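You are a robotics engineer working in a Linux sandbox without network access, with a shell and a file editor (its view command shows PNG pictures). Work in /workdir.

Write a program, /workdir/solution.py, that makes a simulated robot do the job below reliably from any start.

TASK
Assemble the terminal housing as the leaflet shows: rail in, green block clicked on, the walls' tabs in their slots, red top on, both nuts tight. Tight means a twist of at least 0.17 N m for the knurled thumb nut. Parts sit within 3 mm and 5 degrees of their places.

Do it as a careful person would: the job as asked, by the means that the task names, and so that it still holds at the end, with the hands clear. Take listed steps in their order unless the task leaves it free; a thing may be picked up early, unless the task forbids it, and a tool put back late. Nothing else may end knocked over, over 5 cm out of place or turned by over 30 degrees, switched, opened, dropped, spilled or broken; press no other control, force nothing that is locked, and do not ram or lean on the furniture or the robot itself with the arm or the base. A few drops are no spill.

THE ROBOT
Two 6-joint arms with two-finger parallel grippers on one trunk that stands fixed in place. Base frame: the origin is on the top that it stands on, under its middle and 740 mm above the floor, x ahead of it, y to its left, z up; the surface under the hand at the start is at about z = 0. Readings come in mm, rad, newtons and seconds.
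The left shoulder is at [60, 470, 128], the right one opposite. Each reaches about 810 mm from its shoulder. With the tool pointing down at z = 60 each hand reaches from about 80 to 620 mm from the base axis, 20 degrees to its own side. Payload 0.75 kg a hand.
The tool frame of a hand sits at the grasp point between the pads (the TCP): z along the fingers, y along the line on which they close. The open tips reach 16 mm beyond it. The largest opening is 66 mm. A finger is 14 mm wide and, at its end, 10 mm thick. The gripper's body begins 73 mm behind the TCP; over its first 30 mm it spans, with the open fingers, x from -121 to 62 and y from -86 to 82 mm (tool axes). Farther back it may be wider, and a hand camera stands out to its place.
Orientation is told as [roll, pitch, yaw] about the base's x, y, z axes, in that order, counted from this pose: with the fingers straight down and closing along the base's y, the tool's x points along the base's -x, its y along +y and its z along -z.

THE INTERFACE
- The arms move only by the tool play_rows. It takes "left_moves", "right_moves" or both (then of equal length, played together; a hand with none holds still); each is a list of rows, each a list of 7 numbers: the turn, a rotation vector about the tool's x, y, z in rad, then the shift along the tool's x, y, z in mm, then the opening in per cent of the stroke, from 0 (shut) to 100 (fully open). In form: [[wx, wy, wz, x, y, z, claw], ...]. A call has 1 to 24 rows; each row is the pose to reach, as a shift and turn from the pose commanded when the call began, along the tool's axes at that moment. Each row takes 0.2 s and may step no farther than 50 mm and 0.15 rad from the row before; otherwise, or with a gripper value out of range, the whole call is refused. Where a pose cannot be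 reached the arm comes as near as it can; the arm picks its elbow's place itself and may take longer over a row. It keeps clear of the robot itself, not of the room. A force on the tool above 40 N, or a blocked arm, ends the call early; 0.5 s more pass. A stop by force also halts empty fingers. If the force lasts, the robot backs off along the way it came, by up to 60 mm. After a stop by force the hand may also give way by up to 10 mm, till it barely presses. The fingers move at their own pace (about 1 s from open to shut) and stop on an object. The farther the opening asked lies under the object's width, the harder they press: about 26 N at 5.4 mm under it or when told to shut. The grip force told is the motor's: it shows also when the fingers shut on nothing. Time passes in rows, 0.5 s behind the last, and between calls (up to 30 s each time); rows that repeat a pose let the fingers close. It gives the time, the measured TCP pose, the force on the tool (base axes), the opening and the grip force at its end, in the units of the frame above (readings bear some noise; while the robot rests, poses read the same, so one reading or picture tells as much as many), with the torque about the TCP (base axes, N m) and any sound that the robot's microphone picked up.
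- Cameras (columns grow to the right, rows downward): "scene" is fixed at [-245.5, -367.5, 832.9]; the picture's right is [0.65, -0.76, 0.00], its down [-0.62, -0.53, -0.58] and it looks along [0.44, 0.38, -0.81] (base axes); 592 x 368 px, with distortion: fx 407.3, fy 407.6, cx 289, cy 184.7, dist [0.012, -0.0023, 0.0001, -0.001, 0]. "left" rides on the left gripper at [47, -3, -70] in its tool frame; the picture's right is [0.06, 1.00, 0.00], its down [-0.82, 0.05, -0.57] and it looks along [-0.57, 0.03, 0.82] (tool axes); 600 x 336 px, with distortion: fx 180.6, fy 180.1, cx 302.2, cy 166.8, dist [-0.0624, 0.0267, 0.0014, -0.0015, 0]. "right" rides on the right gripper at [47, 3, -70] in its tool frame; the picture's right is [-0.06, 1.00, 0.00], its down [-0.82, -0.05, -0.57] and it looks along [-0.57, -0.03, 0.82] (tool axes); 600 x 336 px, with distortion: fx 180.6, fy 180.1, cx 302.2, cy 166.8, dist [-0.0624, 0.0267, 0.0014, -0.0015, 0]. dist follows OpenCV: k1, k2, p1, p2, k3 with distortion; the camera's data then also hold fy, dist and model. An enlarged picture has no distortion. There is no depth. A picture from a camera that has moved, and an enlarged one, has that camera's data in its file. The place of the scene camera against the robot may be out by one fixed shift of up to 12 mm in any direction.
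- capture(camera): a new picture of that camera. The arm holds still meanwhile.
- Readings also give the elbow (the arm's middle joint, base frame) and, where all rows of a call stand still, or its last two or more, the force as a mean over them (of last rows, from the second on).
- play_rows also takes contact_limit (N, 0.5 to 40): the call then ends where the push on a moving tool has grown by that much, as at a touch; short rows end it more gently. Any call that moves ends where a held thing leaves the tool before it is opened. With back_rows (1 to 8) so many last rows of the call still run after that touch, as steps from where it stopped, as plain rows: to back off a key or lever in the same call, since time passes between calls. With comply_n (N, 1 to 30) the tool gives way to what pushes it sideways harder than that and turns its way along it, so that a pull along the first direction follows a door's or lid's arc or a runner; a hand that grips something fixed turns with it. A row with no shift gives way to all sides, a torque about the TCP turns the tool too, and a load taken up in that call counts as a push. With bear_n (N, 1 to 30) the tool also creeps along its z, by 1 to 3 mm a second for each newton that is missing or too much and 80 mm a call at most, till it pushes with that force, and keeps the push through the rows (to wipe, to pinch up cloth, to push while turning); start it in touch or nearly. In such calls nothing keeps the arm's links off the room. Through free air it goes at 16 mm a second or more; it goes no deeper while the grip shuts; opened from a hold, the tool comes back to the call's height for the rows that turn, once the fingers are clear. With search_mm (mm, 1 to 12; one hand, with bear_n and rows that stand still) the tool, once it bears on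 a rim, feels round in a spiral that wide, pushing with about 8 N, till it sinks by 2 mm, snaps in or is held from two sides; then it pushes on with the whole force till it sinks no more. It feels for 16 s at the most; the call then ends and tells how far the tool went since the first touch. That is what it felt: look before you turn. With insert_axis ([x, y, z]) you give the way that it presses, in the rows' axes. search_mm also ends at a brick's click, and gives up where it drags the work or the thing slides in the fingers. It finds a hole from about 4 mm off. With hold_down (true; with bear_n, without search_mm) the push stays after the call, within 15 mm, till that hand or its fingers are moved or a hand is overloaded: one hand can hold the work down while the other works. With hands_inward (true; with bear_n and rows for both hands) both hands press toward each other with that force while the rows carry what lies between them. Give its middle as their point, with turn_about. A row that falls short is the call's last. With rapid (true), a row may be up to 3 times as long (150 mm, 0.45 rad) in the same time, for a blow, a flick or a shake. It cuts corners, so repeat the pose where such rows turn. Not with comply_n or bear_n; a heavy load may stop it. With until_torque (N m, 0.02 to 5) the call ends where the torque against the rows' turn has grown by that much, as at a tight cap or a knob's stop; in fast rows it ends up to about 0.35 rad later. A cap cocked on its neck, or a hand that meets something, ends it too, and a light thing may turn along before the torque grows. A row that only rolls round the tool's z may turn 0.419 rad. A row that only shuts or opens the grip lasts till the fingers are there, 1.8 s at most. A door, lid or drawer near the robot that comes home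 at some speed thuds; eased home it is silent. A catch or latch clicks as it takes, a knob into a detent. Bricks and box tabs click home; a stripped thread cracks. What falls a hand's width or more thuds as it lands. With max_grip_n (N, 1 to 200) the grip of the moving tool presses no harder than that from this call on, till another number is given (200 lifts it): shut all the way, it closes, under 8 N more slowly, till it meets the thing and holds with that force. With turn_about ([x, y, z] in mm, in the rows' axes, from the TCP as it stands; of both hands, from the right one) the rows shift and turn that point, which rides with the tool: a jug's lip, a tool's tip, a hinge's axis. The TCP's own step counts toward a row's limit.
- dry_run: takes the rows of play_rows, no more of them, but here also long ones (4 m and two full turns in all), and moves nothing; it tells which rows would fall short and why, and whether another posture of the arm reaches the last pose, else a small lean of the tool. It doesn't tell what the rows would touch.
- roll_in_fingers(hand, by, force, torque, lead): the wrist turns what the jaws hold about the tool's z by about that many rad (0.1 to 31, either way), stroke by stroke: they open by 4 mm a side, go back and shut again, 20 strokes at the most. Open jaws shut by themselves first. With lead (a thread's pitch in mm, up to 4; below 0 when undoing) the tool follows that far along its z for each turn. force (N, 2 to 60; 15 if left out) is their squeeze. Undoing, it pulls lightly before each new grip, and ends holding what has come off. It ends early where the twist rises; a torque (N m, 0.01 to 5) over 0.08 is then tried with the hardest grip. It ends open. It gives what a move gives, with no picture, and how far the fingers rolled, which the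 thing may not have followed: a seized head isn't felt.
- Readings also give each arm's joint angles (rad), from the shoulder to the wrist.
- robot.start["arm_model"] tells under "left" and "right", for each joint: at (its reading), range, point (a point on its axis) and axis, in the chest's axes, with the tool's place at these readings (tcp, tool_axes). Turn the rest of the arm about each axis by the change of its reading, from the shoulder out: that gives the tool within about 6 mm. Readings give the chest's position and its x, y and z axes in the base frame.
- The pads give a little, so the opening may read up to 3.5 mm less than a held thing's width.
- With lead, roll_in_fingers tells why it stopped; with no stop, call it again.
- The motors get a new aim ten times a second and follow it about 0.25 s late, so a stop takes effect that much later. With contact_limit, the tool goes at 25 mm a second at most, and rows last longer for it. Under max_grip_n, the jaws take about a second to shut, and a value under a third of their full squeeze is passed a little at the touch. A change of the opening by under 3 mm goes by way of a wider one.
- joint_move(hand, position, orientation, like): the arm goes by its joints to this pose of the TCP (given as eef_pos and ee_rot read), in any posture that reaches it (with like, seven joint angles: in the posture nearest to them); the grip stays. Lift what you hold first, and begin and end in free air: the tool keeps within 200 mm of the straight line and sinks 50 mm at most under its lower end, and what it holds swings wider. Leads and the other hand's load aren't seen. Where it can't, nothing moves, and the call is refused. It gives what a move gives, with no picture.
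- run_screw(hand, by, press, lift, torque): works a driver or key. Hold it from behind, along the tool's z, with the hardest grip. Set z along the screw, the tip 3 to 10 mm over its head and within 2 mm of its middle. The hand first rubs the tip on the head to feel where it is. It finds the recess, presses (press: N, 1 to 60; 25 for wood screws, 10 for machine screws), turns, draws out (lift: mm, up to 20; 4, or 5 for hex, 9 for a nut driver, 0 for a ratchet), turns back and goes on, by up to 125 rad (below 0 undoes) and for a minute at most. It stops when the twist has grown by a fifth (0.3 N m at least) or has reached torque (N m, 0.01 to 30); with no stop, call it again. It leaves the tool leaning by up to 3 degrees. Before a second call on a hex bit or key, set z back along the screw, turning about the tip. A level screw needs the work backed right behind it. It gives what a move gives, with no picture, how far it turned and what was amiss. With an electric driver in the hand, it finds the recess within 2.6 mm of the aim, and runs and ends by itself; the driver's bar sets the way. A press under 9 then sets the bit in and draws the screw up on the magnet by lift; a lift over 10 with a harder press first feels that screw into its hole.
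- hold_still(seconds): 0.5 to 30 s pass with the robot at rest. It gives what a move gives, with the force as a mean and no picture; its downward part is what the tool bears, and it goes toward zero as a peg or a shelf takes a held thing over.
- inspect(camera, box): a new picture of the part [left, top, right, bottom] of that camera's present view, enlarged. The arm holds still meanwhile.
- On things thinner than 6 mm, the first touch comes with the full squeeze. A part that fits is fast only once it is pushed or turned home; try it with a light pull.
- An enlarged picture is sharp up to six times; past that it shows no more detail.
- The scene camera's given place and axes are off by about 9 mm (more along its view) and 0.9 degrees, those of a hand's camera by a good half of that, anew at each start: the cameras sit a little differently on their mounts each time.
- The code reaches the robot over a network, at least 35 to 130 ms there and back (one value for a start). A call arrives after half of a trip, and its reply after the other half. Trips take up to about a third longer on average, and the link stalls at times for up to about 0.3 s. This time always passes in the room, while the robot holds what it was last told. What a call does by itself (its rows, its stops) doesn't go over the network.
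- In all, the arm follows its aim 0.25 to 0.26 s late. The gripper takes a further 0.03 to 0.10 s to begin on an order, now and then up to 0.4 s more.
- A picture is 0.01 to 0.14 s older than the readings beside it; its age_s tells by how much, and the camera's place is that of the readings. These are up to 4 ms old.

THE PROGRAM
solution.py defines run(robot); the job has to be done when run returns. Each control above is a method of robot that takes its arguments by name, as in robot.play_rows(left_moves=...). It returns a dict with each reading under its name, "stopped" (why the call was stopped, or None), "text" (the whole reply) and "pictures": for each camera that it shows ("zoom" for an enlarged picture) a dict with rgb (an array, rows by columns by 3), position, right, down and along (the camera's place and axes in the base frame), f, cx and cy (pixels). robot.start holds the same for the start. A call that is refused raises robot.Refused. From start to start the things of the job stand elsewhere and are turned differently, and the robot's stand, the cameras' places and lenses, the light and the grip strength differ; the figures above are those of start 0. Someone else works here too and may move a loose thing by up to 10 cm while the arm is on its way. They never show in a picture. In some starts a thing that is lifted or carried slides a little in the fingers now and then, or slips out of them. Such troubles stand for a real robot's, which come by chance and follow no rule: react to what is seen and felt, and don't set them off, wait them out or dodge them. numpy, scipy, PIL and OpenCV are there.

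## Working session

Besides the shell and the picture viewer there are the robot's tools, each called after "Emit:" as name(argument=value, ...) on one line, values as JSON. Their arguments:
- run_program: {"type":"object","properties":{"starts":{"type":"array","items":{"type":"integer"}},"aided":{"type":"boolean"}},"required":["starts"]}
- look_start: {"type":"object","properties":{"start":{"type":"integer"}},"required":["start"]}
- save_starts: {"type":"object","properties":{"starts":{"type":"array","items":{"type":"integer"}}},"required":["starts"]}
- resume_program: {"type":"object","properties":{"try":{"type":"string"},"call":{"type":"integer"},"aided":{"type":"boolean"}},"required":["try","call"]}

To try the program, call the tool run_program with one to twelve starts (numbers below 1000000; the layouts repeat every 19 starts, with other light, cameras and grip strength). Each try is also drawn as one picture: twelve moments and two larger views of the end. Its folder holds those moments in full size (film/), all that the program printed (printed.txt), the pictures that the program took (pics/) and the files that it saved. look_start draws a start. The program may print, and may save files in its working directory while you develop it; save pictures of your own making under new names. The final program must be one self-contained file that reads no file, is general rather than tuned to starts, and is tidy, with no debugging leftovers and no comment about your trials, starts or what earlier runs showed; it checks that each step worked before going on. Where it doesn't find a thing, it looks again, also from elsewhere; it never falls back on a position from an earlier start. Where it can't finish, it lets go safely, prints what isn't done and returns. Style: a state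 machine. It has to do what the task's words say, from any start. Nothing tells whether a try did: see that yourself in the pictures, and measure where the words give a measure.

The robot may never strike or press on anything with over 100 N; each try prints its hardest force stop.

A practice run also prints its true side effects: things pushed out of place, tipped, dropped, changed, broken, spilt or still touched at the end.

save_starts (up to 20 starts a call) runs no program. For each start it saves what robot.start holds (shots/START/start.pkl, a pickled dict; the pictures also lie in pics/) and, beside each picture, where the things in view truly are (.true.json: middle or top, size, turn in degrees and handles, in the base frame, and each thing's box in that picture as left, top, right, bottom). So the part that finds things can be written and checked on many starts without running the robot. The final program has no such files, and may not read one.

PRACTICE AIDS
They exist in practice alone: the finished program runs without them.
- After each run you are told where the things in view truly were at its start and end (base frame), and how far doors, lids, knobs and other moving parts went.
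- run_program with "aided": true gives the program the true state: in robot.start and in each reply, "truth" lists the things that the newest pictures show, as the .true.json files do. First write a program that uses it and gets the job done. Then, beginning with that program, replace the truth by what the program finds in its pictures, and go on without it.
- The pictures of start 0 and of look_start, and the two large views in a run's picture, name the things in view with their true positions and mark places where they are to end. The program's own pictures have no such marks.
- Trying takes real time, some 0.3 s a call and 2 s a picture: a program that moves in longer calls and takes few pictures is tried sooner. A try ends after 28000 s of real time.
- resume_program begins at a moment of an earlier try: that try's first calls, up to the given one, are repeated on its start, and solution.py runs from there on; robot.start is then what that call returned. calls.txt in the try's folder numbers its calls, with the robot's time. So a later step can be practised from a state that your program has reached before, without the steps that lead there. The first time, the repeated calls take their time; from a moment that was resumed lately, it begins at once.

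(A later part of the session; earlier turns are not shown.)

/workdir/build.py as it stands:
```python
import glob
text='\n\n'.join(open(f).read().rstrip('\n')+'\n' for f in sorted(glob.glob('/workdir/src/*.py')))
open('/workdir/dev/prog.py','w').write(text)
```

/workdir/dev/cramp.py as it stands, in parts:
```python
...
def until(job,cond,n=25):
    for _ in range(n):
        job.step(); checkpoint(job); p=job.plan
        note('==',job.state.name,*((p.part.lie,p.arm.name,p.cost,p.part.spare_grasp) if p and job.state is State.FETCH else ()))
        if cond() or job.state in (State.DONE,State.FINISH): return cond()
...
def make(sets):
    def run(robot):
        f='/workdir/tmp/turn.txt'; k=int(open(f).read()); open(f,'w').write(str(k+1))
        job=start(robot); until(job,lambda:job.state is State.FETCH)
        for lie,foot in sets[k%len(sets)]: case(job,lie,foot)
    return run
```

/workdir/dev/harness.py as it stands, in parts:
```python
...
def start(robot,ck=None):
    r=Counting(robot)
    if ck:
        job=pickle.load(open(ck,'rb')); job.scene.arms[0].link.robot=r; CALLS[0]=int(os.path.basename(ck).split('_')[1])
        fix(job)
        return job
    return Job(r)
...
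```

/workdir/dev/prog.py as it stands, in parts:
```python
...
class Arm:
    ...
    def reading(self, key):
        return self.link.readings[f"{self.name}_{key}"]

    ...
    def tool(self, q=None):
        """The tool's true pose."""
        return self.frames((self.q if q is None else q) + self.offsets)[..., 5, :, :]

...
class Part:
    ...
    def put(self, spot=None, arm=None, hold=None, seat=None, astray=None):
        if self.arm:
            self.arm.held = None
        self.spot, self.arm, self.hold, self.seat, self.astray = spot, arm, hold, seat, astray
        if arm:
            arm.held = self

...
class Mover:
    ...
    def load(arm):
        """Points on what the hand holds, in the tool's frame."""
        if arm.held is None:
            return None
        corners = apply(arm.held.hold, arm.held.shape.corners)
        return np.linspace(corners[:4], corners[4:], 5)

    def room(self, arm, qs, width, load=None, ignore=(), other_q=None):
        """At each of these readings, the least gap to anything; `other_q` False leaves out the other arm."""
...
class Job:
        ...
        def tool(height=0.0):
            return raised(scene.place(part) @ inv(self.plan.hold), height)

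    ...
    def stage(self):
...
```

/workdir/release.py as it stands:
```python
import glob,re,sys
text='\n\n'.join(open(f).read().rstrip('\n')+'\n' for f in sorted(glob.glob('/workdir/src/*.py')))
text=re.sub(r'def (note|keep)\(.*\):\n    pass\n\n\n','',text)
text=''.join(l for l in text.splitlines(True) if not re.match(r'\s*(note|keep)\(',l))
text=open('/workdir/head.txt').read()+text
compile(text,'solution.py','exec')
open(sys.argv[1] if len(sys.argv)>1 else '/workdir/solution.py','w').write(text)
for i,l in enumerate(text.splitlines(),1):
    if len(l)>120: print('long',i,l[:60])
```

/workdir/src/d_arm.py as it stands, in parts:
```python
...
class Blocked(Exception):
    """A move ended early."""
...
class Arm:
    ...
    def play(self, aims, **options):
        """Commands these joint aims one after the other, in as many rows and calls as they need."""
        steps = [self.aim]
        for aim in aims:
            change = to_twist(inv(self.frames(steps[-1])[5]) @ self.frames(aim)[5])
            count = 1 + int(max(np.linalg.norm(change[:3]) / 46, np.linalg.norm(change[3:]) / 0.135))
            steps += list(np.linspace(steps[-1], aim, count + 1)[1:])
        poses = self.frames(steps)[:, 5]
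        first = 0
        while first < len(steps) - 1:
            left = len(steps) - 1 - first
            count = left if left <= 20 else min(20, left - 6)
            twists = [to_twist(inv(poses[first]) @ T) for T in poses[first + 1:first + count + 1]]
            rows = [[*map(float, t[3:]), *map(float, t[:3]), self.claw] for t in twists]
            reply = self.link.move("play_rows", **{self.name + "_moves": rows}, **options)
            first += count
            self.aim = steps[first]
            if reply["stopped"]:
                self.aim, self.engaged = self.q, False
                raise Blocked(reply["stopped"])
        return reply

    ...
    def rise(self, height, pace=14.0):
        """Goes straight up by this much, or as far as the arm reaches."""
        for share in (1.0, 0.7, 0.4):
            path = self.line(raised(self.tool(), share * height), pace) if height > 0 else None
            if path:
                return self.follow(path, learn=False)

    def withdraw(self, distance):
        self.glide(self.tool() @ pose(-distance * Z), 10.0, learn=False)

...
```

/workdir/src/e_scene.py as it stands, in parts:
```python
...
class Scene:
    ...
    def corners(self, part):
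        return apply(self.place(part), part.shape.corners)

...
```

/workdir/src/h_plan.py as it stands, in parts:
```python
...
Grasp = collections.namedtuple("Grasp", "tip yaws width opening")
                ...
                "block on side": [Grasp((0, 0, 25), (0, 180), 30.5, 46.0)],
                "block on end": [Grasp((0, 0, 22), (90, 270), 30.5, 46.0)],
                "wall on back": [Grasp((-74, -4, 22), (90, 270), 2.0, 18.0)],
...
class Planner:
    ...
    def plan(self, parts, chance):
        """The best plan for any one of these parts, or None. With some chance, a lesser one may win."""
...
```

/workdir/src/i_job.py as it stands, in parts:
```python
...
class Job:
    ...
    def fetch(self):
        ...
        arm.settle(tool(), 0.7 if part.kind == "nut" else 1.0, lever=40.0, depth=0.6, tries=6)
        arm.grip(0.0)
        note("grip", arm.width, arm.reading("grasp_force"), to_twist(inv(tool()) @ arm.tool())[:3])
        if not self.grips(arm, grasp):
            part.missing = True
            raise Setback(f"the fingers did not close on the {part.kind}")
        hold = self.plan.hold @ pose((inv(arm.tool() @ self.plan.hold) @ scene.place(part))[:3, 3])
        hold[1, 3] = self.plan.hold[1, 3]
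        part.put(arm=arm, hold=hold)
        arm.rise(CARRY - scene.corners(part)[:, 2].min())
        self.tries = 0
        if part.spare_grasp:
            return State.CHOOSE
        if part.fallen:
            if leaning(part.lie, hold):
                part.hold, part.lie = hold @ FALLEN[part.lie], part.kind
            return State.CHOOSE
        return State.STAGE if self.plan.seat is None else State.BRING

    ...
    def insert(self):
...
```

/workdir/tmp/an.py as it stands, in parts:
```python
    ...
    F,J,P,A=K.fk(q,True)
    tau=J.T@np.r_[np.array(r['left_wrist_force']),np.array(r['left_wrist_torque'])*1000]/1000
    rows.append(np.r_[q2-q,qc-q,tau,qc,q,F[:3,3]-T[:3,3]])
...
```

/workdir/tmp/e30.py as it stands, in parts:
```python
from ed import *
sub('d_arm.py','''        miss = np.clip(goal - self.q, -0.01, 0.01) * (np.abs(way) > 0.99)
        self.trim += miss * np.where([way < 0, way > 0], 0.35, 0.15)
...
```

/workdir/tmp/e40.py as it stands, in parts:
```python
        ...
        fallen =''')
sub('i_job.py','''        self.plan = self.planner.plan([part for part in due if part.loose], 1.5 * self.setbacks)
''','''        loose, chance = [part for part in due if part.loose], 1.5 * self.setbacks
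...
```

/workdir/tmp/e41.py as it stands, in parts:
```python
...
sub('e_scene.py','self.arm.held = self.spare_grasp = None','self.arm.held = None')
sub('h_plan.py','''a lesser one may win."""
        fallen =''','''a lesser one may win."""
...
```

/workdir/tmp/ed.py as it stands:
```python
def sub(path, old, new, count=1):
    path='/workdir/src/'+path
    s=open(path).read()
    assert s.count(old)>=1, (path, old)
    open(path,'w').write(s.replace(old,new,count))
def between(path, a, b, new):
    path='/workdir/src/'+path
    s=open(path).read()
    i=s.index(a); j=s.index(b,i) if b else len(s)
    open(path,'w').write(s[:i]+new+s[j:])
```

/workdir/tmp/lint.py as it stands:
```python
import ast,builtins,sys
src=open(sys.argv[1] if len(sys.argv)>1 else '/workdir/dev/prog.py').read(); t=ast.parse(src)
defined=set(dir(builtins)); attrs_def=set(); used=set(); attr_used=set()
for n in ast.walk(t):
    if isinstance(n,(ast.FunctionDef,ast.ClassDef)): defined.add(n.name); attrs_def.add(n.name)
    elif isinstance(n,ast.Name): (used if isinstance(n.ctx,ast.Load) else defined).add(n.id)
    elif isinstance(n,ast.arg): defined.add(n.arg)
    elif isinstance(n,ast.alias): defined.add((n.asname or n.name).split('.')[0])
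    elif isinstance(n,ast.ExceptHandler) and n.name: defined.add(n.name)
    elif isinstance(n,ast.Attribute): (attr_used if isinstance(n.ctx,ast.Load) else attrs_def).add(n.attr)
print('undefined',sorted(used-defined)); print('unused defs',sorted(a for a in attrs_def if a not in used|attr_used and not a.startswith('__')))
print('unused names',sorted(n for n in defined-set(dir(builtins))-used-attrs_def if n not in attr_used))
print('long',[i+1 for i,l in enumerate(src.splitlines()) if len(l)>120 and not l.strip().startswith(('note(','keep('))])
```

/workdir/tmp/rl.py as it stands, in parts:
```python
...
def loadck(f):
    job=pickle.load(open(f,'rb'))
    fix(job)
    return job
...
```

View /workdir/runs/044_start3/film.png

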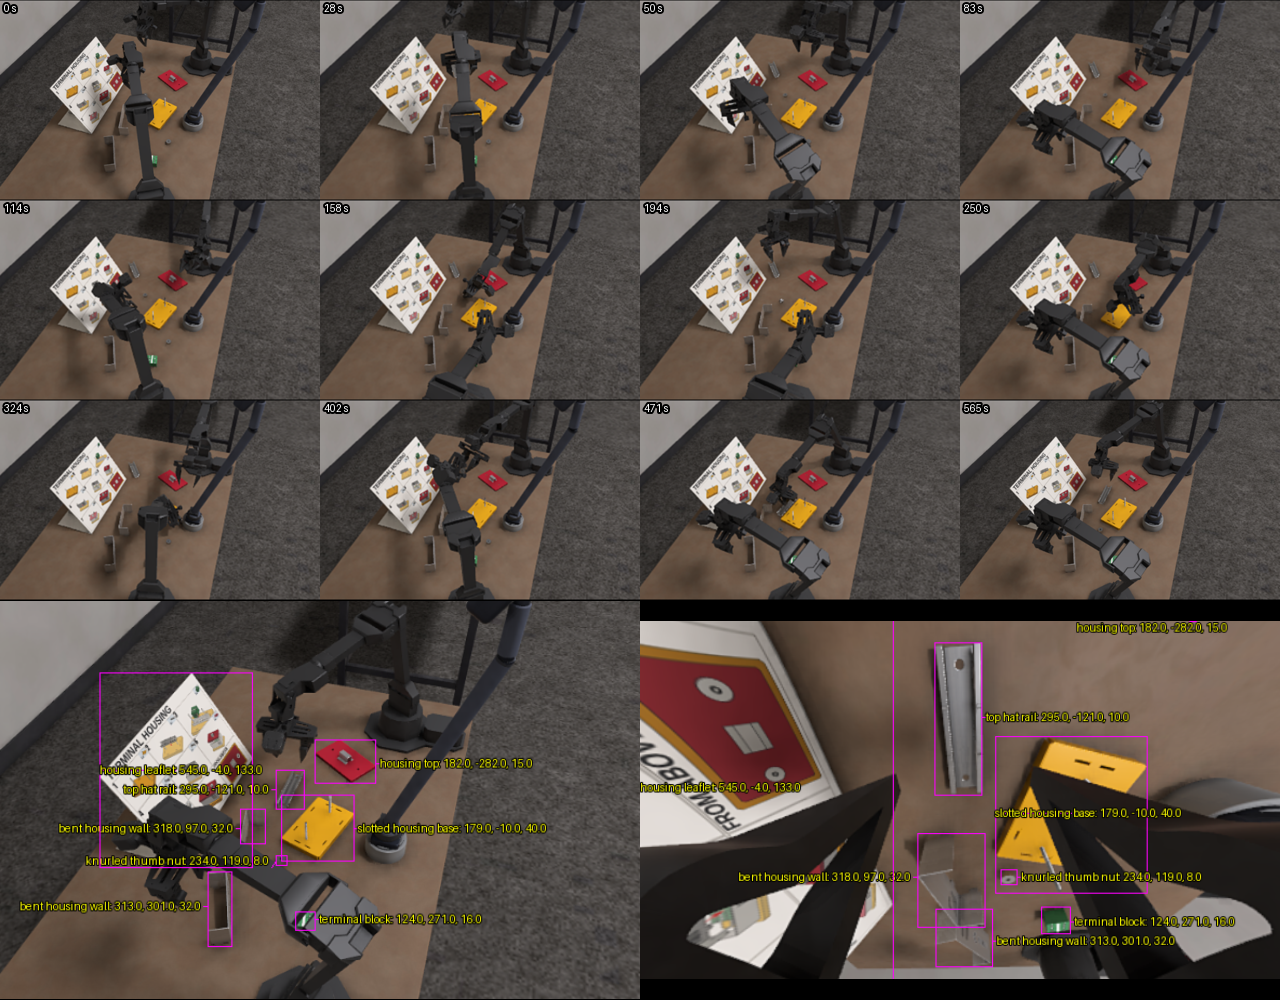

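```bash
cd /workdir; cat > tmp/r2.py <<'E'
from rl import *
np.set_printoptions(precision=2,suppress=True,linewidth=200)
run='runs/044_start3'
for f in ('128_FETCH','139_STAGE','140_RECOVER','143_STAGE','147_RECOVER','150_STAGE'):
    job=loadck(f'{run}/ck_{f}.pkl'); a=job.scene.arms[0]
    print(f,a.tool()[:3,3],a.tool()[:3,2],'q',a.q,'aim',a.aim,'F',a.reading('wrist_force'),'room',job.mover.room(a,a.q,a.width), None if job.plan.stage is None else job.plan.stage[:3,3])
    print('    ',a.link.readings['text'][:300].replace('\n',' | ') if 'REC' in f else '')
    if a.held: print('   corners z',job.scene.corners(a.held)[:,2].min())
E
python3 tmp/r2.py
```

```text
128_FETCH [141.58  97.73 190.43] [-0.42 -0.35 -0.84] q [-1.08 -0.01  1.83 -0.57  1.24  1.53] aim [-1.08 -0.02  1.81 -0.57  1.24  1.54] F [1.1, -2.5, -0.5] room [76.04] None
     
139_STAGE [60.93 34.85 21.39] [-0.41 -0.22 -0.89] q [-1.37  0.38  1.86 -0.6   0.84 -1.48] aim [-1.37  0.21  1.73 -0.51  1.06 -1.65] F [0.0, 1.3, -4.7] room [7.94] [ 260. -120.    0.]
     
   corners z 0.0998721086284986
140_RECOVER [63.78 12.21 17.05] [-0.42 -0.29 -0.86] q [-1.37  0.42  1.83 -0.69  0.77 -1.42] aim [-1.37  0.42  1.83 -0.69  0.77 -1.42] F [0.1, -2.3, 2.7] room [-2.28] [ 260. -120.    0.]
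     time: 321.8 | left_eef_pos: [64.1, 8.9, 13.5] | left_ee_rot: [-0.07, 0.512, 0.512] | left_wrist_force: [0.1, -2.3, 2.7] | left_wrist_torque: [0.09, 0.07, -0.08] | left_gripper_width: 14.8 | left_grasp_force: 23.0 | left_joint angles: [1.368, 0.424, 0.0, 1.833, 0.691, 0.771, 1.419] | left_elbow: [95.9, 295.6, 377.0]
   corners z -4.424828156231291
143_STAGE [64.08 12.44 17.13] [-0.42 -0.29 -0.86] q [-1.37  0.42  1.83 -0.68  0.77 -1.42] aim [-1.37  0.24  1.7  -0.56  1.01 -1.64] F [0.0, -1.2, 0.2] room [-1.87] [ 260. -120.    0.]
     
   corners z -4.333029951894266
147_RECOVER [60.79 40.   19.16] [-0.44 -0.28 -0.85] q [-1.35  0.36  1.94 -0.73  0.78 -1.  ] aim [-1.35  0.36  1.94 -0.73  0.78 -1.  ] F [-1.0, 7.2, 1.1] room [2.08] [ 260. -120.    0.]
     time: 329.0 | left_eef_pos: [61.5, 37.0, 15.4] | left_ee_rot: [-0.239, 0.473, 0.108] | left_wrist_force: [-1.0, 7.2, 1.1] | left_wrist_torque: [-0.07, -0.01, 0.02] | left_gripper_width: 14.6 | left_grasp_force: 23.4 | left_joint angles: [1.351, 0.361, 0.0, 1.936, 0.73, 0.777, 1.002] | left_elbow: [94.4, 312.1, 388.
   corners z 0.7164975951804096
150_STAGE [ 62.45  31.39 122.08] [-0.44 -0.3  -0.85] q [-1.35  0.19  1.79 -0.59  1.   -1.24] aim [-1.35  0.18  1.79 -0.59  1.   -1.24] F [0.7, -1.3, -1.5] room [29.69] [ 260. -120.    0.]
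     
   corners z 103.55498305314346
```

```bash
cd /workdir; cat > tmp/r3.py <<'E'
from rl import *
run='runs/044_start3'
for f in ('139_STAGE','140_RECOVER','143_STAGE','147_RECOVER','150_STAGE'):
    job=loadck(f'{run}/ck_{f}.pkl'); a=job.scene.arms[0]
    print(f,{k:v for k,v in a.link.readings.items() if not k.startswith(('left','right','truth','text'))})
    print('    ',[l for l in a.link.readings['text'].splitlines() if not l.startswith(('left_','right_','chest'))])
E
python3 tmp/r3.py
```

```text
139_STAGE {'stopped': None, 'time': 320.0, 'chest position': [-0.0, 0.1, 128.0], 'chest axes': [[1.0, 0.0, 0.0], [0.0, 1.0, 0.0], [0.0, 0.0, 1.0]]}
     ['time: 320.0', "left hand out of reach, approached as far as the arm can: row 1 (row 1: the arm would meet the robot's body; short by 8.0 mm and 0.0 rad)", "left joints allow a turn about the tool's z of: [0.175, 0.0]"]
140_RECOVER {'stopped': 'stopped in row 3 (left hand): the force on the tool passed its limit at 40 N (the readings are from after the stop); the commanded pose is now the measured one', 'time': 321.8, 'chest position': [-0.0, 0.1, 128.0], 'chest axes': [[1.0, 0.0, 0.0], [0.0, 1.0, 0.0], [0.0, 0.0, 1.0]], 'stops so far': '1, the hardest at 40 N', 'stopped in row 3 (left hand)': 'the force on the tool passed its limit at 40 N (the readings are from after the stop); the commanded pose is now the measured one'}
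     ['time: 321.8', "left joints allow a turn about the tool's z of: [0.873, 0.0]", 'stops so far: 1, the hardest at 40 N', 'stopped in row 3 (left hand): the force on the tool passed its limit at 40 N (the readings are from after the stop); the commanded pose is now the measured one']
143_STAGE {'stopped': None, 'time': 324.9, 'chest position': [-0.0, 0.1, 128.0], 'chest axes': [[1.0, 0.0, 0.0], [0.0, 1.0, 0.0], [0.0, 0.0, 1.0]], 'stops so far': '1, the hardest at 40 N'}
     ['time: 324.9', "right joints allow a turn about the tool's z of: [2.967, -2.967]", 'stops so far: 1, the hardest at 40 N']
147_RECOVER {'stopped': 'stopped in row 5 (left hand): the force on the tool passed its limit at 45 N (the readings are from after the stop); the commanded pose is now the measured one', 'time': 329.0, 'chest position': [-0.0, 0.2, 128.0], 'chest axes': [[1.0, 0.0, 0.0], [0.0, 1.0, 0.0], [0.0, 0.0, 1.0]], 'stops so far': '2, the hardest at 45 N', 'stopped in row 5 (left hand)': 'the force on the tool passed its limit at 45 N (the readings are from after the stop); the commanded pose is now the measured one'}
     ['time: 329.0', "left joints allow a turn about the tool's z of: [0.349, -0.873]", 'stops so far: 2, the hardest at 45 N', 'stopped in row 5 (left hand): the force on the tool passed its limit at 45 N (the readings are from after the stop); the commanded pose is now the measured one']
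150_STAGE {'stopped': None, 'time': 335.1, 'chest position': [-0.0, 0.1, 128.0], 'chest axes': [[1.0, 0.0, 0.0], [0.0, 1.0, 0.0], [0.0, 0.0, 1.0]], 'stops so far': '2, the hardest at 45 N'}
     ['time: 335.1', "right joints allow a turn about the tool's z of: [2.967, -2.967]", 'stops so far: 2, the hardest at 45 N']
```

```bash
cd /workdir; for r in runs/04[0-4]_* runs/03[0-8]_*; do n=$(grep -l "out of reach, approached" $r/ck_*.pkl 2>/dev/null | wc -l); t=$(ls $r/ck_*.pkl 2>/dev/null | wc -l); [ $t -gt 0 ] && echo "$r $n/$t"; done; grep -h "out of reach" runs/*/printed.txt | sort | uniq -c | head
```

```text
runs/042_start130 0/104
runs/042_start149 0/118
runs/043_start111 0/89
runs/043_start130 0/95
runs/043_start149 0/93
runs/043_start17 0/89
runs/043_start36 0/75
runs/043_start92 0/92
runs/044_start149 0/18
runs/044_start3 2/26
runs/044_start8 0/2
runs/030_start10 0/99
runs/030_start11 0/68
runs/030_start8 0/121
runs/030_start9 0/100
runs/031_start11 0/54
runs/032_start10 0/26
runs/033_start12 0/94
runs/033_start13 0/29
runs/033_start14 0/100
runs/033_start15 0/83
runs/033_start16 0/117
runs/033_start17 0/143
runs/035_start125 0/83
runs/035_start131 0/80
runs/037_start129 0/78
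runs/037_start134 0/73
runs/038_start133 0/74
runs/038_start134 0/71
     13 BRING: out of reach
```

```bash
cd /workdir; cat > tmp/e42.py <<'E'
from ed import *
sub('d_arm.py','''            if reply["stopped"]:
                self.aim, self.engaged = self.q, False
                raise Blocked(reply["stopped"])
''','''            fell_short = "out of reach" in reply["text"] and np.abs(self.aim - self.q).max() > 0.04
            if reply["stopped"] or fell_short:
                self.aim, self.engaged = self.q, False
                raise Blocked(reply["stopped"] or f"the {self.name} hand fell short")
''')
sub('i_job.py','''        part.put(arm=arm, hold=hold)
        arm.rise(''','''        part.put(arm=arm, hold=hold)
        if part.spare_grasp:
            arm.withdraw(25.0)
        arm.rise(''')
E
python3 tmp/e42.py && python3 build.py
cat > solution.py <<'E'
import sys; sys.path.insert(0,'/workdir/dev')
from cramp import *
def run(robot):
    job=start(robot,'/workdir/runs/044_start3/ck_128_FETCH.pkl'); part=job.plan.part
    print(until(job,lambda:part.arm and not part.fallen and not part.spare_grasp))
E
```

```text
(no output)
```

Emit:
resume_program(try="044_start3", call=128, aided=true)

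```text
start 3: the program ran to its end; ended at 456 s after 98 calls; force stops 0; side effects: th nut is still touched; picture: runs/045_start3/film.png
truly, at the start (base frame, mm): slotted housing base middle [179.0, -10.0, 40.0], turned -106.0 degrees; top hat rail middle [432.0, -305.0, 10.0], turned -54.0 degrees; bent housing wall middle [318.0, 97.0, 32.0], turned 105.0 degrees; bent housing wall middle [313.0, 301.0, 32.0], turned -64.0 degrees; housing top middle [182.0, -282.0, 15.0], turned -32.0 degrees; terminal block middle [124.0, 271.0, 16.0], turned -77.0 degrees; knurled thumb nut middle [291.0, -112.0, 8.0], turned 87.0 degrees; knurled thumb nut middle [83.0, 146.0, 8.0], turned -50.0 degrees; housing leaflet middle [545.0, -4.0, 133.0], turned -91.0 degrees
truly, at the end (base frame, mm): slotted housing base middle [179.0, -10.0, 40.0], turned -106.0 degrees; top hat rail middle [432.0, -305.0, 10.0], turned -54.0 degrees; bent housing wall middle [318.0, 97.0, 32.0], turned 105.0 degrees; bent housing wall middle [313.0, 301.0, 32.0], turned -64.0 degrees; housing top middle [182.0, -282.0, 15.0], turned -32.0 degrees; terminal block middle [124.0, 271.0, 16.0], turned -77.0 degrees; knurled thumb nut middle [296.0, -43.0, 291.0], turned -180.0 degrees; knurled thumb nut middle [83.0, 146.0, 8.0], turned -50.0 degrees; housing leaflet middle [545.0, -4.0, 133.0], turned -91.0 degrees
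FETCH: the left hand fell short
FETCH: the left hand fell short
FETCH: the left hand fell short
True
```

```bash
cd /workdir; grep -v settle runs/045_start3/notes.txt | cut -c1-200; cat > tmp/r3.py <<'E'
from rl import *
np.set_printoptions(precision=2,suppress=True,linewidth=200)
import sys
run=sys.argv[1]
for f in sorted(glob.glob(run+'/ck_*RECOVER.pkl')):
    job=loadck(f); a=job.plan.arm
    print(f,a.tool()[:3,3],a.tool()[:3,2],a.width,[l for l in a.link.readings['text'].splitlines() if 'reach' in l or 'stopped' in l])
E
python3 tmp/r3.py runs/045_start3
```

```text
131 check nut left 0.99 [0.2 -1.7 0.3 0.0 0.0 0.9]
133 check nut left 0.96 [0.4 -0.4 0.1 0.0 -0.0 0.2]
135 !! FETCH the left hand fell short
135 == RECOVER
139 == CHOOSE
139 == FETCH nut on rim left 2.42 [[0 0 4.50] [90 270] 14.00 30.00]
142 check nut left 1.00 [0.0 -0.4 0.2 0.0 0.0 -0.0]
144 check nut left 0.96 [0.1 -0.2 0.2 0.0 -0.0 0.0]
146 !! FETCH the left hand fell short
146 == RECOVER
150 == CHOOSE
150 == FETCH nut on rim left 2.40 [[0 0 4.50] [90 270] 14.00 30.00]
153 check nut left 1.00 [-0.2 0.1 0.2 0.0 0.0 0.1]
155 check nut left 0.99 [0.1 -0.2 0.2 0.0 0.0 -0.1]
157 !! FETCH the left hand fell short
157 == RECOVER
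161 == CHOOSE
161 == FETCH nut on rim right 4.68 [[0 0 4.50] [90 270] 14.00 30.00]
165 check nut right 0.96 [-2.1 1.6 0.5 0.0 0.0 0.1]
167 check nut right 0.96 [-0.2 0.0 0.5 0.0 0.0 -0.1]
170 check nut right 0.96 [0.0 0.1 0.4 0.0 0.0 -0.1]
177 grip 14.80 23.30 [-0.8 -0.2 0.5]
179 == CHOOSE
179 == STAGE
183 hold nut 0.94 [-0.3 0.2 1.1 0.2 -0.1 0.0]
186 staged -1.19
187 hold nut 0.83 [0.3 0.3 -2.5 -0.0 0.1 -0.0]
191 == CHOOSE
191 == FETCH nut on rim right 2.98 None
195 check nut right 1.00 [-0.4 -1.5 0.3 -0.0 0.0 0.3]
197 check nut right 0.95 [-0.2 -0.1 0.2 -0.0 0.0 0.1]
200 check nut right 0.97 [-0.0 0.1 0.1 -0.0 0.0 0.1]
203 grip 21.30 23.10 [-0.4 -0.5 0.5]
204 == CHOOSE
204 == HAND_OVER
205 hold nut 0.98 [0.1 0.2 0.3 -0.1 0.0 0.3]
211 check nut left 0.95 [2.2 -0.1 0.5 0.0 -0.1 -0.1]
213 check nut left 1.00 [-0.1 0.1 0.0 0.1 0.5 0.0]
221 take 21.40 22.40
226 == CHOOSE
runs/045_start3/ck_135_RECOVER.pkl [60.15 32.04 54.69] [-0.4  -0.25 -0.88] 30.1 ["left hand out of reach, approached as far as the arm can: row 1 (row 1: the arm would meet the robot's body; short by 10.0 mm and 0.017 rad)"]
runs/045_start3/ck_146_RECOVER.pkl [60.37 31.07 55.69] [-0.4  -0.24 -0.88] 29.9 ["left hand out of reach, approached as far as the arm can: row 1 (row 1: the arm would meet the robot's body; short by 12.0 mm and 0.017 rad)"]
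runs/045_start3/ck_157_RECOVER.pkl [60.39 31.28 55.47] [-0.4  -0.24 -0.88] 29.8 ["left hand out of reach, approached as far as the arm can: row 1 (row 1: the arm would meet the robot's body; short by 12.0 mm and 0.017 rad)"]
```

```bash
cd /workdir; cat > tmp/e43.py <<'E'
from ed import *
sub('h_plan.py','Grasp((0, 0, 22), (90, 270), 30.5, 46.0)','Grasp((2, 0, 22), (90, 270), 27.5, 46.0)')
E
python3 tmp/e43.py && python3 build.py
echo 0 > tmp/turn.txt
cat > solution.py <<'E'
import sys; sys.path.insert(0,'/workdir/dev')
from cramp import *
run=make([[('block on end',True),('nut on rim',False)],[('block on end',False),('nut on rim',False),('rail',True)]])
E
```

```text
(no output)
```

Emit:
run_program(starts=[149,3,11], aided=true)

```text
start 149: the program ran to its end; ended at 485 s after 214 calls; force stops 0; side effects: none; picture: runs/046_start149/film.png
truly, at the start (base frame, mm): slotted housing base middle [326.0, 124.0, 40.0], turned 140.0 degrees; top hat rail middle [569.0, -254.0, 10.0], turned -152.0 degrees; bent housing wall middle [499.0, 147.0, 32.0], turned 99.0 degrees; bent housing wall middle [331.0, 337.0, 32.0], turned -78.0 degrees; housing top middle [148.0, -248.0, 15.0], turned 98.0 degrees; terminal block middle [384.0, -92.0, 16.0], turned -151.0 degrees; knurled thumb nut middle [292.0, -80.0, 8.0], turned -122.0 degrees; knurled thumb nut middle [461.0, -72.0, 8.0], turned -58.0 degrees; housing leaflet middle [660.0, 52.0, 133.0], turned -88.0 degrees
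truly, at the end (base frame, mm): slotted housing base middle [326.0, 124.0, 40.0], turned 140.0 degrees; top hat rail middle [569.0, -254.0, 10.0], turned -152.0 degrees; bent housing wall middle [499.0, 147.0, 32.0], turned 99.0 degrees; bent housing wall middle [331.0, 337.0, 32.0], turned -78.0 degrees; housing top middle [148.0, -248.0, 15.0], turned 98.0 degrees; terminal block middle [375.0, -34.0, 16.0], turned -153.0 degrees; knurled thumb nut middle [292.0, -80.0, 8.0], turned -122.0 degrees; knurled thumb nut middle [228.0, -1.0, 8.0], turned -67.0 degrees; housing leaflet middle [660.0, 52.0, 133.0], turned -88.0 degrees
RESULT nut on rim False True

start 3: the program ran to its end; ended at 729 s after 346 calls; force stops 0; side effects: none; picture: runs/046_start3/film.png
truly, at the start (base frame, mm): slotted housing base middle [179.0, -10.0, 40.0], turned -106.0 degrees; top hat rail middle [432.0, -305.0, 10.0], turned -54.0 degrees; bent housing wall middle [318.0, 97.0, 32.0], turned 105.0 degrees; bent housing wall middle [313.0, 301.0, 32.0], turned -64.0 degrees; housing top middle [182.0, -282.0, 15.0], turned -32.0 degrees; terminal block middle [124.0, 271.0, 16.0], turned -77.0 degrees; knurled thumb nut middle [291.0, -112.0, 8.0], turned 87.0 degrees; knurled thumb nut middle [83.0, 146.0, 8.0], turned -50.0 degrees; housing leaflet middle [545.0, -4.0, 133.0], turned -91.0 degrees
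truly, at the end (base frame, mm): slotted housing base middle [179.0, -10.0, 40.0], turned -106.0 degrees; top hat rail middle [432.0, -305.0, 10.0], turned -54.0 degrees; bent housing wall middle [318.0, 97.0, 32.0], turned 105.0 degrees; bent housing wall middle [313.0, 301.0, 32.0], turned -64.0 degrees; housing top middle [182.0, -282.0, 15.0], turned -32.0 degrees; terminal block middle [204.0, 150.0, 16.0], turned 179.0 degrees; knurled thumb nut middle [322.0, -26.0, 8.0], turned 67.0 degrees; knurled thumb nut middle [83.0, 146.0, 8.0], turned -50.0 degrees; housing leaflet middle [545.0, -4.0, 133.0], turned -91.0 degrees
RESULT block on end True True
RESULT nut on rim False True

start 11: the program ran to its end; ended at 466 s after 214 calls; force stops 0; side effects: th rail is still touched; picture: runs/046_start11/film.png
truly, at the start (base frame, mm): slotted housing base middle [202.0, 40.0, 40.0], turned -86.0 degrees; top hat rail middle [376.0, -324.0, 10.0], turned 86.0 degrees; bent housing wall middle [217.0, 265.0, 32.0], turned -86.0 degrees; bent housing wall middle [334.0, 34.0, 32.0], turned -95.0 degrees; housing top middle [271.0, -167.0, 15.0], turned -176.0 degrees; terminal block middle [125.0, 212.0, 16.0], turned -114.0 degrees; knurled thumb nut middle [326.0, 157.0, 8.0], turned -116.0 degrees; knurled thumb nut middle [415.0, 94.0, 8.0], turned -138.0 degrees; housing leaflet middle [565.0, 27.0, 133.0], turned -85.0 degrees
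truly, at the end (base frame, mm): slotted housing base middle [202.0, 40.0, 40.0], turned -86.0 degrees; top hat rail middle [67.0, -42.0, 105.0], turned -135.0 degrees; bent housing wall middle [217.0, 265.0, 32.0], turned -86.0 degrees; bent housing wall middle [339.0, 42.0, 32.0], turned -93.0 degrees; housing top middle [271.0, -167.0, 15.0], turned -176.0 degrees; terminal block middle [106.0, -120.0, 16.0], turned -91.0 degrees; knurled thumb nut middle [326.0, 157.0, 8.0], turned -116.0 degrees; knurled thumb nut middle [117.0, 224.0, 8.0], turned 69.0 degrees
RESULT block on end False True
```

```bash
cd /workdir; for s in 149 3 11; do echo "#### $s"; grep -v "settle\| check " runs/046_start$s/notes.txt | sed -n '/CASE/,$p' | cut -c1-190; done
```

```text
#### 149
62 CASE block on end True
62 TIP block on end 3 right
68 Traceback (most recent call last):
  File "/workdir/dev/cramp.py", line 47, in case
    if lie!=part.lie: tip_over(job,part,lie)
                      ~~~~~~~~^^^^^^^^^^^^^^
  File "/workdir/dev/cramp.py", line 24, in tip_over
    job.plan=plan; job.fetch(); arm=plan.arm
                   ~~~~~~~~~^^
  File "/workdir/dev/prog.py", line 2102, in fetch
    look(15.0)
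    ~~~~^^^^^^
  File "/workdir/dev/prog.py", line 2096, in look
    raise Setback(f"the {part.kind} is not where it was")
prog.Setback: the block is not where it was

71 CASE nut on rim False
71 TIP nut on rim 8 right
84 grip 22.50 30.70 [0.4 -0.2 -0.5]
95 locate nut [0.00] [[nut on rim 0.93 [229.9 -1.2 0.0] 151.28 0.26] [nut on rim 0.86 [231.5 1.9 0.0] 151.11 0.26] [nut aslant 0.76 [234.6 -0.4 -0.0] 177.63 0.26]]
101 locate nut [0.00] [[nut on rim 0.95 [228.2 -3.8 -0.0] 153.71 0.26] [nut on rim 0.83 [232.9 5.8 -0.0] 167.41 0.26] [nut on rim 0.81 [226.0 1.4 0.0] -27.32 0.26]]
101 TIPPED nut on rim
101 HEM 1.59 [281.5 69.9 0.0]
113 grip 15.10 30.60 [-0.1 0.3 -0.2]
117 hold nut 0.95 [0.3 0.2 -1.0 -0.0 0.0 -0.2]
120 staged 0.85
121 hold nut 0.84 [6.1 0.3 3.7 -0.0 0.6 0.2]
125 == SEARCH
128 locate block [0.00] [[block 0.99 [375.1 -34.0 -0.0] 27.18 0.26] [block over 0.96 [375.9 -34.0 0.0] 27.45 0.26] [block on end 0.85 [378.9 -35.1 -0.0] 27.37 0.26]]
134 locate block [0.00] [[block 0.98 [375.5 -34.3 0.0] 27.06 0.26] [block over 0.86 [375.3 -33.6 0.0] 27.36 0.26]]
134 == CHOOSE
134 == SEARCH
137 locate nut [0.00] [[nut on rim 0.95 [282.5 71.7 0.0] 140.34 0.26] [nut on rim 0.95 [282.6 71.8 0.0] 141.09 0.26] [nut on rim 0.89 [278.7 74.8 0.0] -39.70 0.26]]
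144 locate nut [0.00] [[nut on rim 0.87 [281.4 71.5 0.0] 139.35 0.26] [nut on rim 0.81 [281.6 69.9 0.0] 139.48 0.26] [nut on rim 0.67 [279.1 74.7 0.0] -38.96 0.26]]
144 locate nut [12.00 40.00 72.00] [[nut on rim 0.91 [281.9 70.1 -0.2] 139.23 1.76] [nut on rim 0.90 [282.2 70.6 -0.2] 139.62 0.69] [nut on rim 0.89 [282.2 70.8 -0.1] 139.88 0.45]]
144 == CHOOSE
144 == FETCH nut on rim right 1.69 [[0 0 4.50] [90 270] 14.00 30.00]
159 grip 14.50 31.30 [0.3 0.9 0.7]
161 == CHOOSE
161 == STAGE
164 hold nut 0.98 [0.3 0.3 -0.8 0.1 0.0 -0.1]
167 staged 1.13
168 hold nut 0.98 [3.4 0.1 3.4 -0.1 0.4 1.0]
172 == CHOOSE
172 == FETCH nut on rim left 0.84 None
186 grip 21.60 31.30 [0.0 -0.1 -0.4]
187 == CHOOSE
187 == HAND_OVER
188 hold nut 0.98 [-0.5 0.3 0.1 -0.1 2.1 -0.1]
200 take 21.40 31.00
204 == CHOOSE
204 RESULT nut on rim False True
206 hold nut 0.98 [0.5 0.1 1.2 0.1 0.3 0.0]
209 staged 0.56
210 hold nut 0.98 [-0.1 0.2 0.0 0.4 -0.1 0.0]
#### 3
60 CASE block on end True
60 TIP block on end 3 left
72 grip 43.10 22.80 [-0.0 -0.6 -0.7]
83 locate block [0.00] [[block on end 1.00 [199.2 151.9 0.0] 149.98 0.26] [block on end 1.00 [195.6 154.0 0.0] -30.15 0.26]]
90 locate block [0.00] [[block on end 0.90 [199.9 152.9 0.0] 150.78 0.26] [block on end 0.67 [200.2 152.8 0.0] -26.96 0.26]]
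90 locate block [12.00 40.00 72.00] [[block on end 0.70 [199.5 152.6 0.5] 150.36 0.49] [block on end 0.70 [199.6 152.6 0.5] 150.37 0.47]]
90 TIPPED block on end
90 HEM 0.95 [64.4 37.2 0.0]
98 grip 25.10 22.90 [-0.3 -0.4 -0.4]
103 hold block 0.91 [0.3 -0.1 -0.1 -0.0 0.1 0.0]
106 staged -0.58
107 hold block 0.98 [-0.2 -0.2 0.0 -0.1 -0.2 -0.1]
111 == SEARCH
114 locate block [0.00] [[block on end 1.00 [66.1 33.5 0.0] 119.81 0.26] [block on end 1.00 [64.0 37.2 0.0] -60.07 0.26]]
121 locate block [0.00] [[block on end 0.93 [64.5 37.6 -0.0] -60.60 0.26] [block on end 0.72 [65.0 37.6 0.0] 117.33 0.26]]
121 == CHOOSE
121 == FETCH block on end right 0.79 [[2 0 22] [90 270] 27.50 46.00]
135 grip 25.10 22.80 [-0.5 -0.0 0.6]
137 == CHOOSE
137 == STAGE
140 hold block 0.89 [-0.4 0.0 0.7 -0.3 0.3 0.1]
143 staged -0.59
144 hold block 0.00 [0.0 0.0 0.0 0.0 0.0 0.0]
148 == CHOOSE
148 == FETCH block on end right 0.23 None
160 grip 43.10 22.50 [-0.8 -0.2 1.6]
161 == CHOOSE
161 == HAND_OVER
162 hold block 0.96 [0.3 0.1 -0.6 -0.1 -1.5 0.0]
177 take 39.20 22.70
182 == CHOOSE
182 RESULT block on end True True
185 hold block 0.98 [-1.5 -0.5 -0.2 -0.3 -0.3 0.8]
188 staged 1.51
189 hold block 0.95 [0.2 -0.6 -0.4 -0.0 0.1 0.9]
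193 CASE nut on rim False
193 TIP nut on rim 8 right
205 grip 22.90 22.50 [-0.8 0.0 0.4]
216 locate nut [0.00] [[nut on rim 0.94 [292.5 -63.3 0.0] -90.32 0.26] [nut on rim 0.86 [292.5 -68.3 0.0] 89.70 0.26] [nut on rim 0.76 [289.3 -66.6 0.0] -2.95 0.26]]
223 locate nut [0.00] [[nut on rim 0.97 [291.3 -63.9 0.0] -90.36 0.26] [nut on rim 0.71 [291.4 -68.7 0.0] 89.17 0.26]]
223 TIPPED nut on rim
223 HEM 1.65 [147.9 -105.8 0.0]
236 grip 14.90 23.60 [0.3 1.0 0.1]
241 hold nut 0.98 [1.9 0.3 -1.6 -0.0 0.2 0.5]
244 staged 1.10
245 hold nut 0.95 [5.7 0.4 2.5 0.2 0.5 -0.3]
249 == SEARCH
251 locate nut [0.00] [[nut on rim 0.98 [148.4 -102.1 0.0] -17.54 0.26] [nut on rim 0.96 [148.3 -102.2 0.0] -14.35 0.26] [nut on rim 0.96 [153.2 -103.8 0.0] 160.84 0.26]]
258 locate nut [0.00] [[nut on rim 0.95 [148.8 -104.3 0.0] -15.49 0.26] [nut on rim 0.92 [148.1 -105.2 0.0] -14.75 0.26] [nut on rim 0.84 [153.3 -103.9 0.0] 165.20 0.26]]
258 == CHOOSE
258 == FETCH nut on rim right 1.74 [[0 0 4.50] [90 270] 14.00 30.00]
271 grip 14.60 23.20 [-0.3 -1.1 -0.4]
273 == CHOOSE
273 == STAGE
275 hold nut 0.86 [2.7 0.1 2.1 0.1 0.3 -0.1]
278 staged -2.92
279 hold nut 0.96 [2.3 0.2 1.7 -0.1 0.3 0.0]
283 == CHOOSE
283 == FETCH nut on rim right 0.83 None
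298 grip 21.30 23.50 [-0.9 -0.3 -0.1]
299 == CHOOSE
299 == STAGE
301 hold nut 0.98 [0.2 0.1 -0.0 0.0 -0.4 0.2]
304 staged 0.02
305 hold nut 0.96 [0.1 0.1 -0.2 0.0 -0.8 0.1]
309 == CHOOSE
309 == FETCH nut on rim right 0.83 None
318 grip 21.50 23.00 [-0.4 0.2 -0.2]
319 == CHOOSE
319 == HAND_OVER
320 hold nut 0.95 [-1.3 0.1 -0.0 0.1 -0.7 0.3]
332 take 21.40 23.20
336 == CHOOSE
336 RESULT nut on rim False True
338 hold nut 0.98 [-0.6 -0.3 2.0 0.2 0.9 0.0]
341 staged 0.10
342 hold nut 0.98 [0.8 -0.3 -0.9 0.2 -0.3 0.0]
#### 11
62 CASE block on end False
62 TIP block on end 3 left
71 grip 43.40 24.80 [0.1 0.2 0.6]
82 locate block [0.00] [[block on end 1.00 [111.3 210.9 0.0] 150.38 0.26] [block on end 0.91 [107.8 212.8 -0.0] -30.03 0.26]]
89 locate block [0.00] [[block on end 0.94 [110.5 211.5 0.0] 150.22 0.26] [block on end 0.70 [111.1 211.8 0.0] -27.33 0.26]]
89 TIPPED block on end
89 HEM 0.22 [125.8 33.5 0.0]
100 grip 24.90 25.30 [-0.1 0.1 -0.9]
105 hold block 0.98 [0.1 -0.0 0.1 -0.2 0.0 -0.4]
108 staged -0.66
109 hold block 0.98 [-0.1 0.1 0.2 -0.2 0.2 -0.7]
113 == SEARCH
115 locate block [0.00] [[block on end 1.00 [124.5 29.8 0.0] 94.80 0.26] [block on end 1.00 [124.2 34.0 0.0] -85.12 0.26]]
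122 locate block [0.00] [[block on end 0.96 [124.4 34.1 0.0] -84.87 0.26] [block over 0.68 [124.4 23.1 -0.0] 94.88 0.26]]
122 == CHOOSE
122 == FETCH block on end left 0.55 None
133 grip 43.30 25.00 [1.3 -0.3 1.9]
134 == CHOOSE
134 == HAND_OVER
135 hold block 0.95 [0.2 -0.4 0.9 -0.2 -2.0 -0.2]
145 take 39.10 25.30
150 == CHOOSE
150 RESULT block on end False True
153 hold block 0.98 [1.6 0.3 -0.3 0.3 -0.5 0.6]
156 staged -0.49
157 hold block 0.98 [0.1 0.3 -0.1 0.3 0.1 0.5]
161 CASE nut on rim False
161 TIP nut on rim 20 left
177 grip 21.50 25.50 [0.7 -0.7 0.0]
189 locate nut [0.00] [[nut 0.97 [121.1 224.8 0.0] -0.00 0.26] [nut over 0.82 [120.5 224.4 0.0] -0.00 0.26] [nut aslant 0.73 [120.9 224.8 0.0] -44.25 0.26]]
196 locate nut [0.00] [[nut over 0.97 [119.5 224.6 0.0] -0.00 0.26] [nut 0.85 [116.5 223.2 -0.0] -0.00 0.26] [nut on rim 0.64 [117.5 223.7 -0.0] -154.49 0.26]]
196 TIPPED nut over
196 CASE rail True
196 HEM inf [53.6 -45.0 0.0]
205 grip 5.10 24.80 [-0.8 0.6 0.1]
210 hold rail 0.98 [0.1 0.2 2.2 1.3 -0.2 -0.1]
211 Traceback (most recent call last):
  File "/workdir/dev/cramp.py", line 49, in case
    hem(job,part,foot)
    ~~~^^^^^^^^^^^^^^^
  File "/workdir/dev/cramp.py", line 41, in hem
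    job.fetch(); job.stage(); part.missing=True
                 ~~~~~~~~~^^
  File "/workdir/dev/prog.py", line 2146, in stage
    arm.glide(tool(8.0), 14.0)
    ~~~~~~~~~^^^^^^^^^^^^^^^^^
  File "/workdir/dev/prog.py", line 827, in glide
    self.follow(path, learn)
    ~~~~~~~~~~~^^^^^^^^^^^^^
  File "/workdir/dev/harness.py", line 67, in follow
    s._q0=s.q; s._n=len(path); return _follow(s,path,learn)
                                      ~~~~~~~^^^^^^^^^^^^^^
  File "/workdir/dev/prog.py", line 810, in follow
    self.play(aims + [aims[-1]] * 2 + [self.aim_for(path[-1], np.zeros(6))])
    ~~~~~~~~~^^^^^^^^^^^^^^^^^^^^^^^^^^^^^^^^^^^^^^^^^^^^^^^^^^^^^^^^^^^^^^^
  File "/workdir/dev/prog.py", line 799, in play
    raise Blocked(reply["stopped"] or f"the {self.name} hand fell short")
prog.Blocked: the right hand fell short
```

```bash
cd /workdir; cat > tmp/r4.py <<'E'
from rl import *
fi,part,shots,point,reach=pickle.load(open('runs/046_start11/ident_196.pkl','rb'))
ims=[np.clip(s.raw,0,255).astype(np.uint8)[:,:,::-1] for s in shots]
while len(ims)<4: ims.append(ims[0]*0)
cv2.imwrite('tmp/v.png',np.vstack([np.hstack(ims[:2]),np.hstack(ims[2:])]))
E
python3 tmp/r4.py
```

```text
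(no output)
```

View /workdir/tmp/v.png

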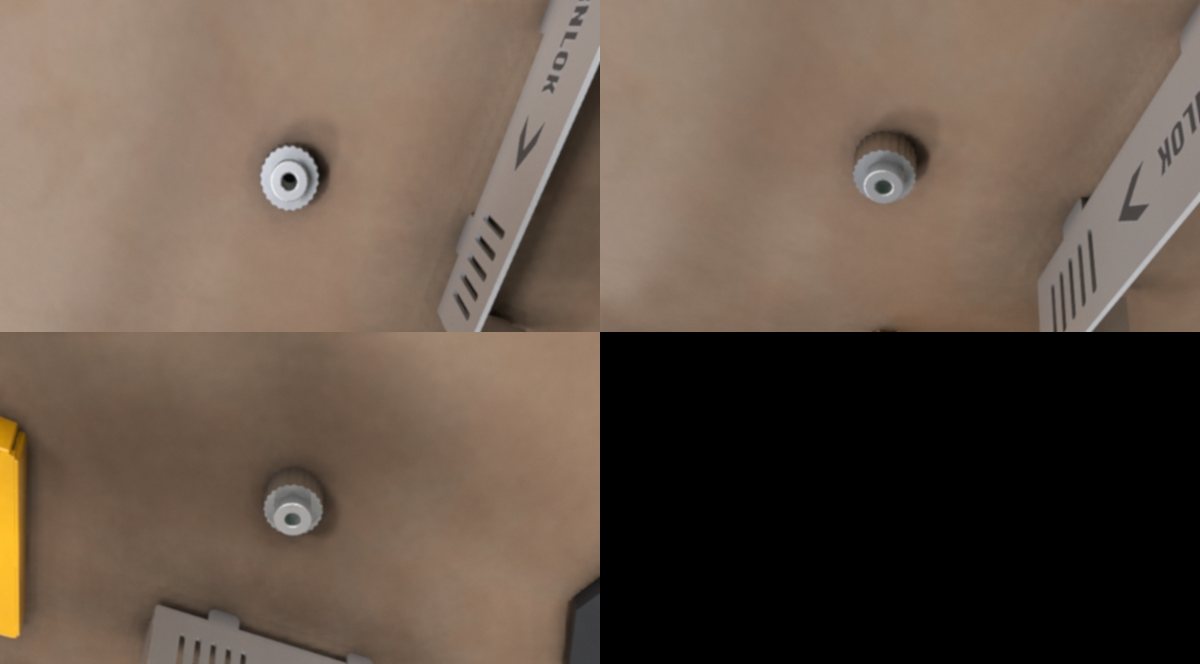

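```bash
cd /workdir; python3 release.py && python3 tmp/lint.py; cp solution.py old/solution_047.py; wc -l solution.py; head -40 solution.py; grep -n "open(\|pickle\|truth\|note(\|keep(" solution.py
```

```text
undefined []
unused defs ['align', 'choose', 'fetch', 'finish', 'hand_over', 'insert', 'recover', 'release', 'run', 'screw', 'survey', 'thread', 'tighten', 'verify']
unused names ['words']
long []
2462 solution.py
"""Assembles the terminal housing: rail, green block, both walls, red top and both thumb nuts.

The hand cameras find the parts by their outlines, and calibrate the arms on the base. One hand then
carries a part while the other watches it into its seat. `Job` is the state machine; a step that does not
work out leads to RECOVER, from where the part is looked for and tried again.
"""
import collections
import enum
import functools
import itertools
import math

import cv2
import numpy as np
from scipy.spatial.transform import Rotation

# --------------------------------------------------------------------------- geometry
# Lengths are in mm, angles in rad. A pose is a 4 x 4 matrix; a twist is [shift, turn].

X, Y, Z = np.eye(3)
DEG = math.pi / 180
TOOL_DOWN = np.diag([-1.0, 1.0, -1.0])


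def pose(place=(0, 0, 0), turn=None):
    T = np.eye(4)
    T[:3, 3] = place
    if turn is not None:
        T[:3, :3] = turn
    return T


def rot(vector):
    return cv2.Rodrigues(np.asarray(vector, float))[0]


def rotvec(R):
    return Rotation.from_matrix(R).as_rotvec()
```

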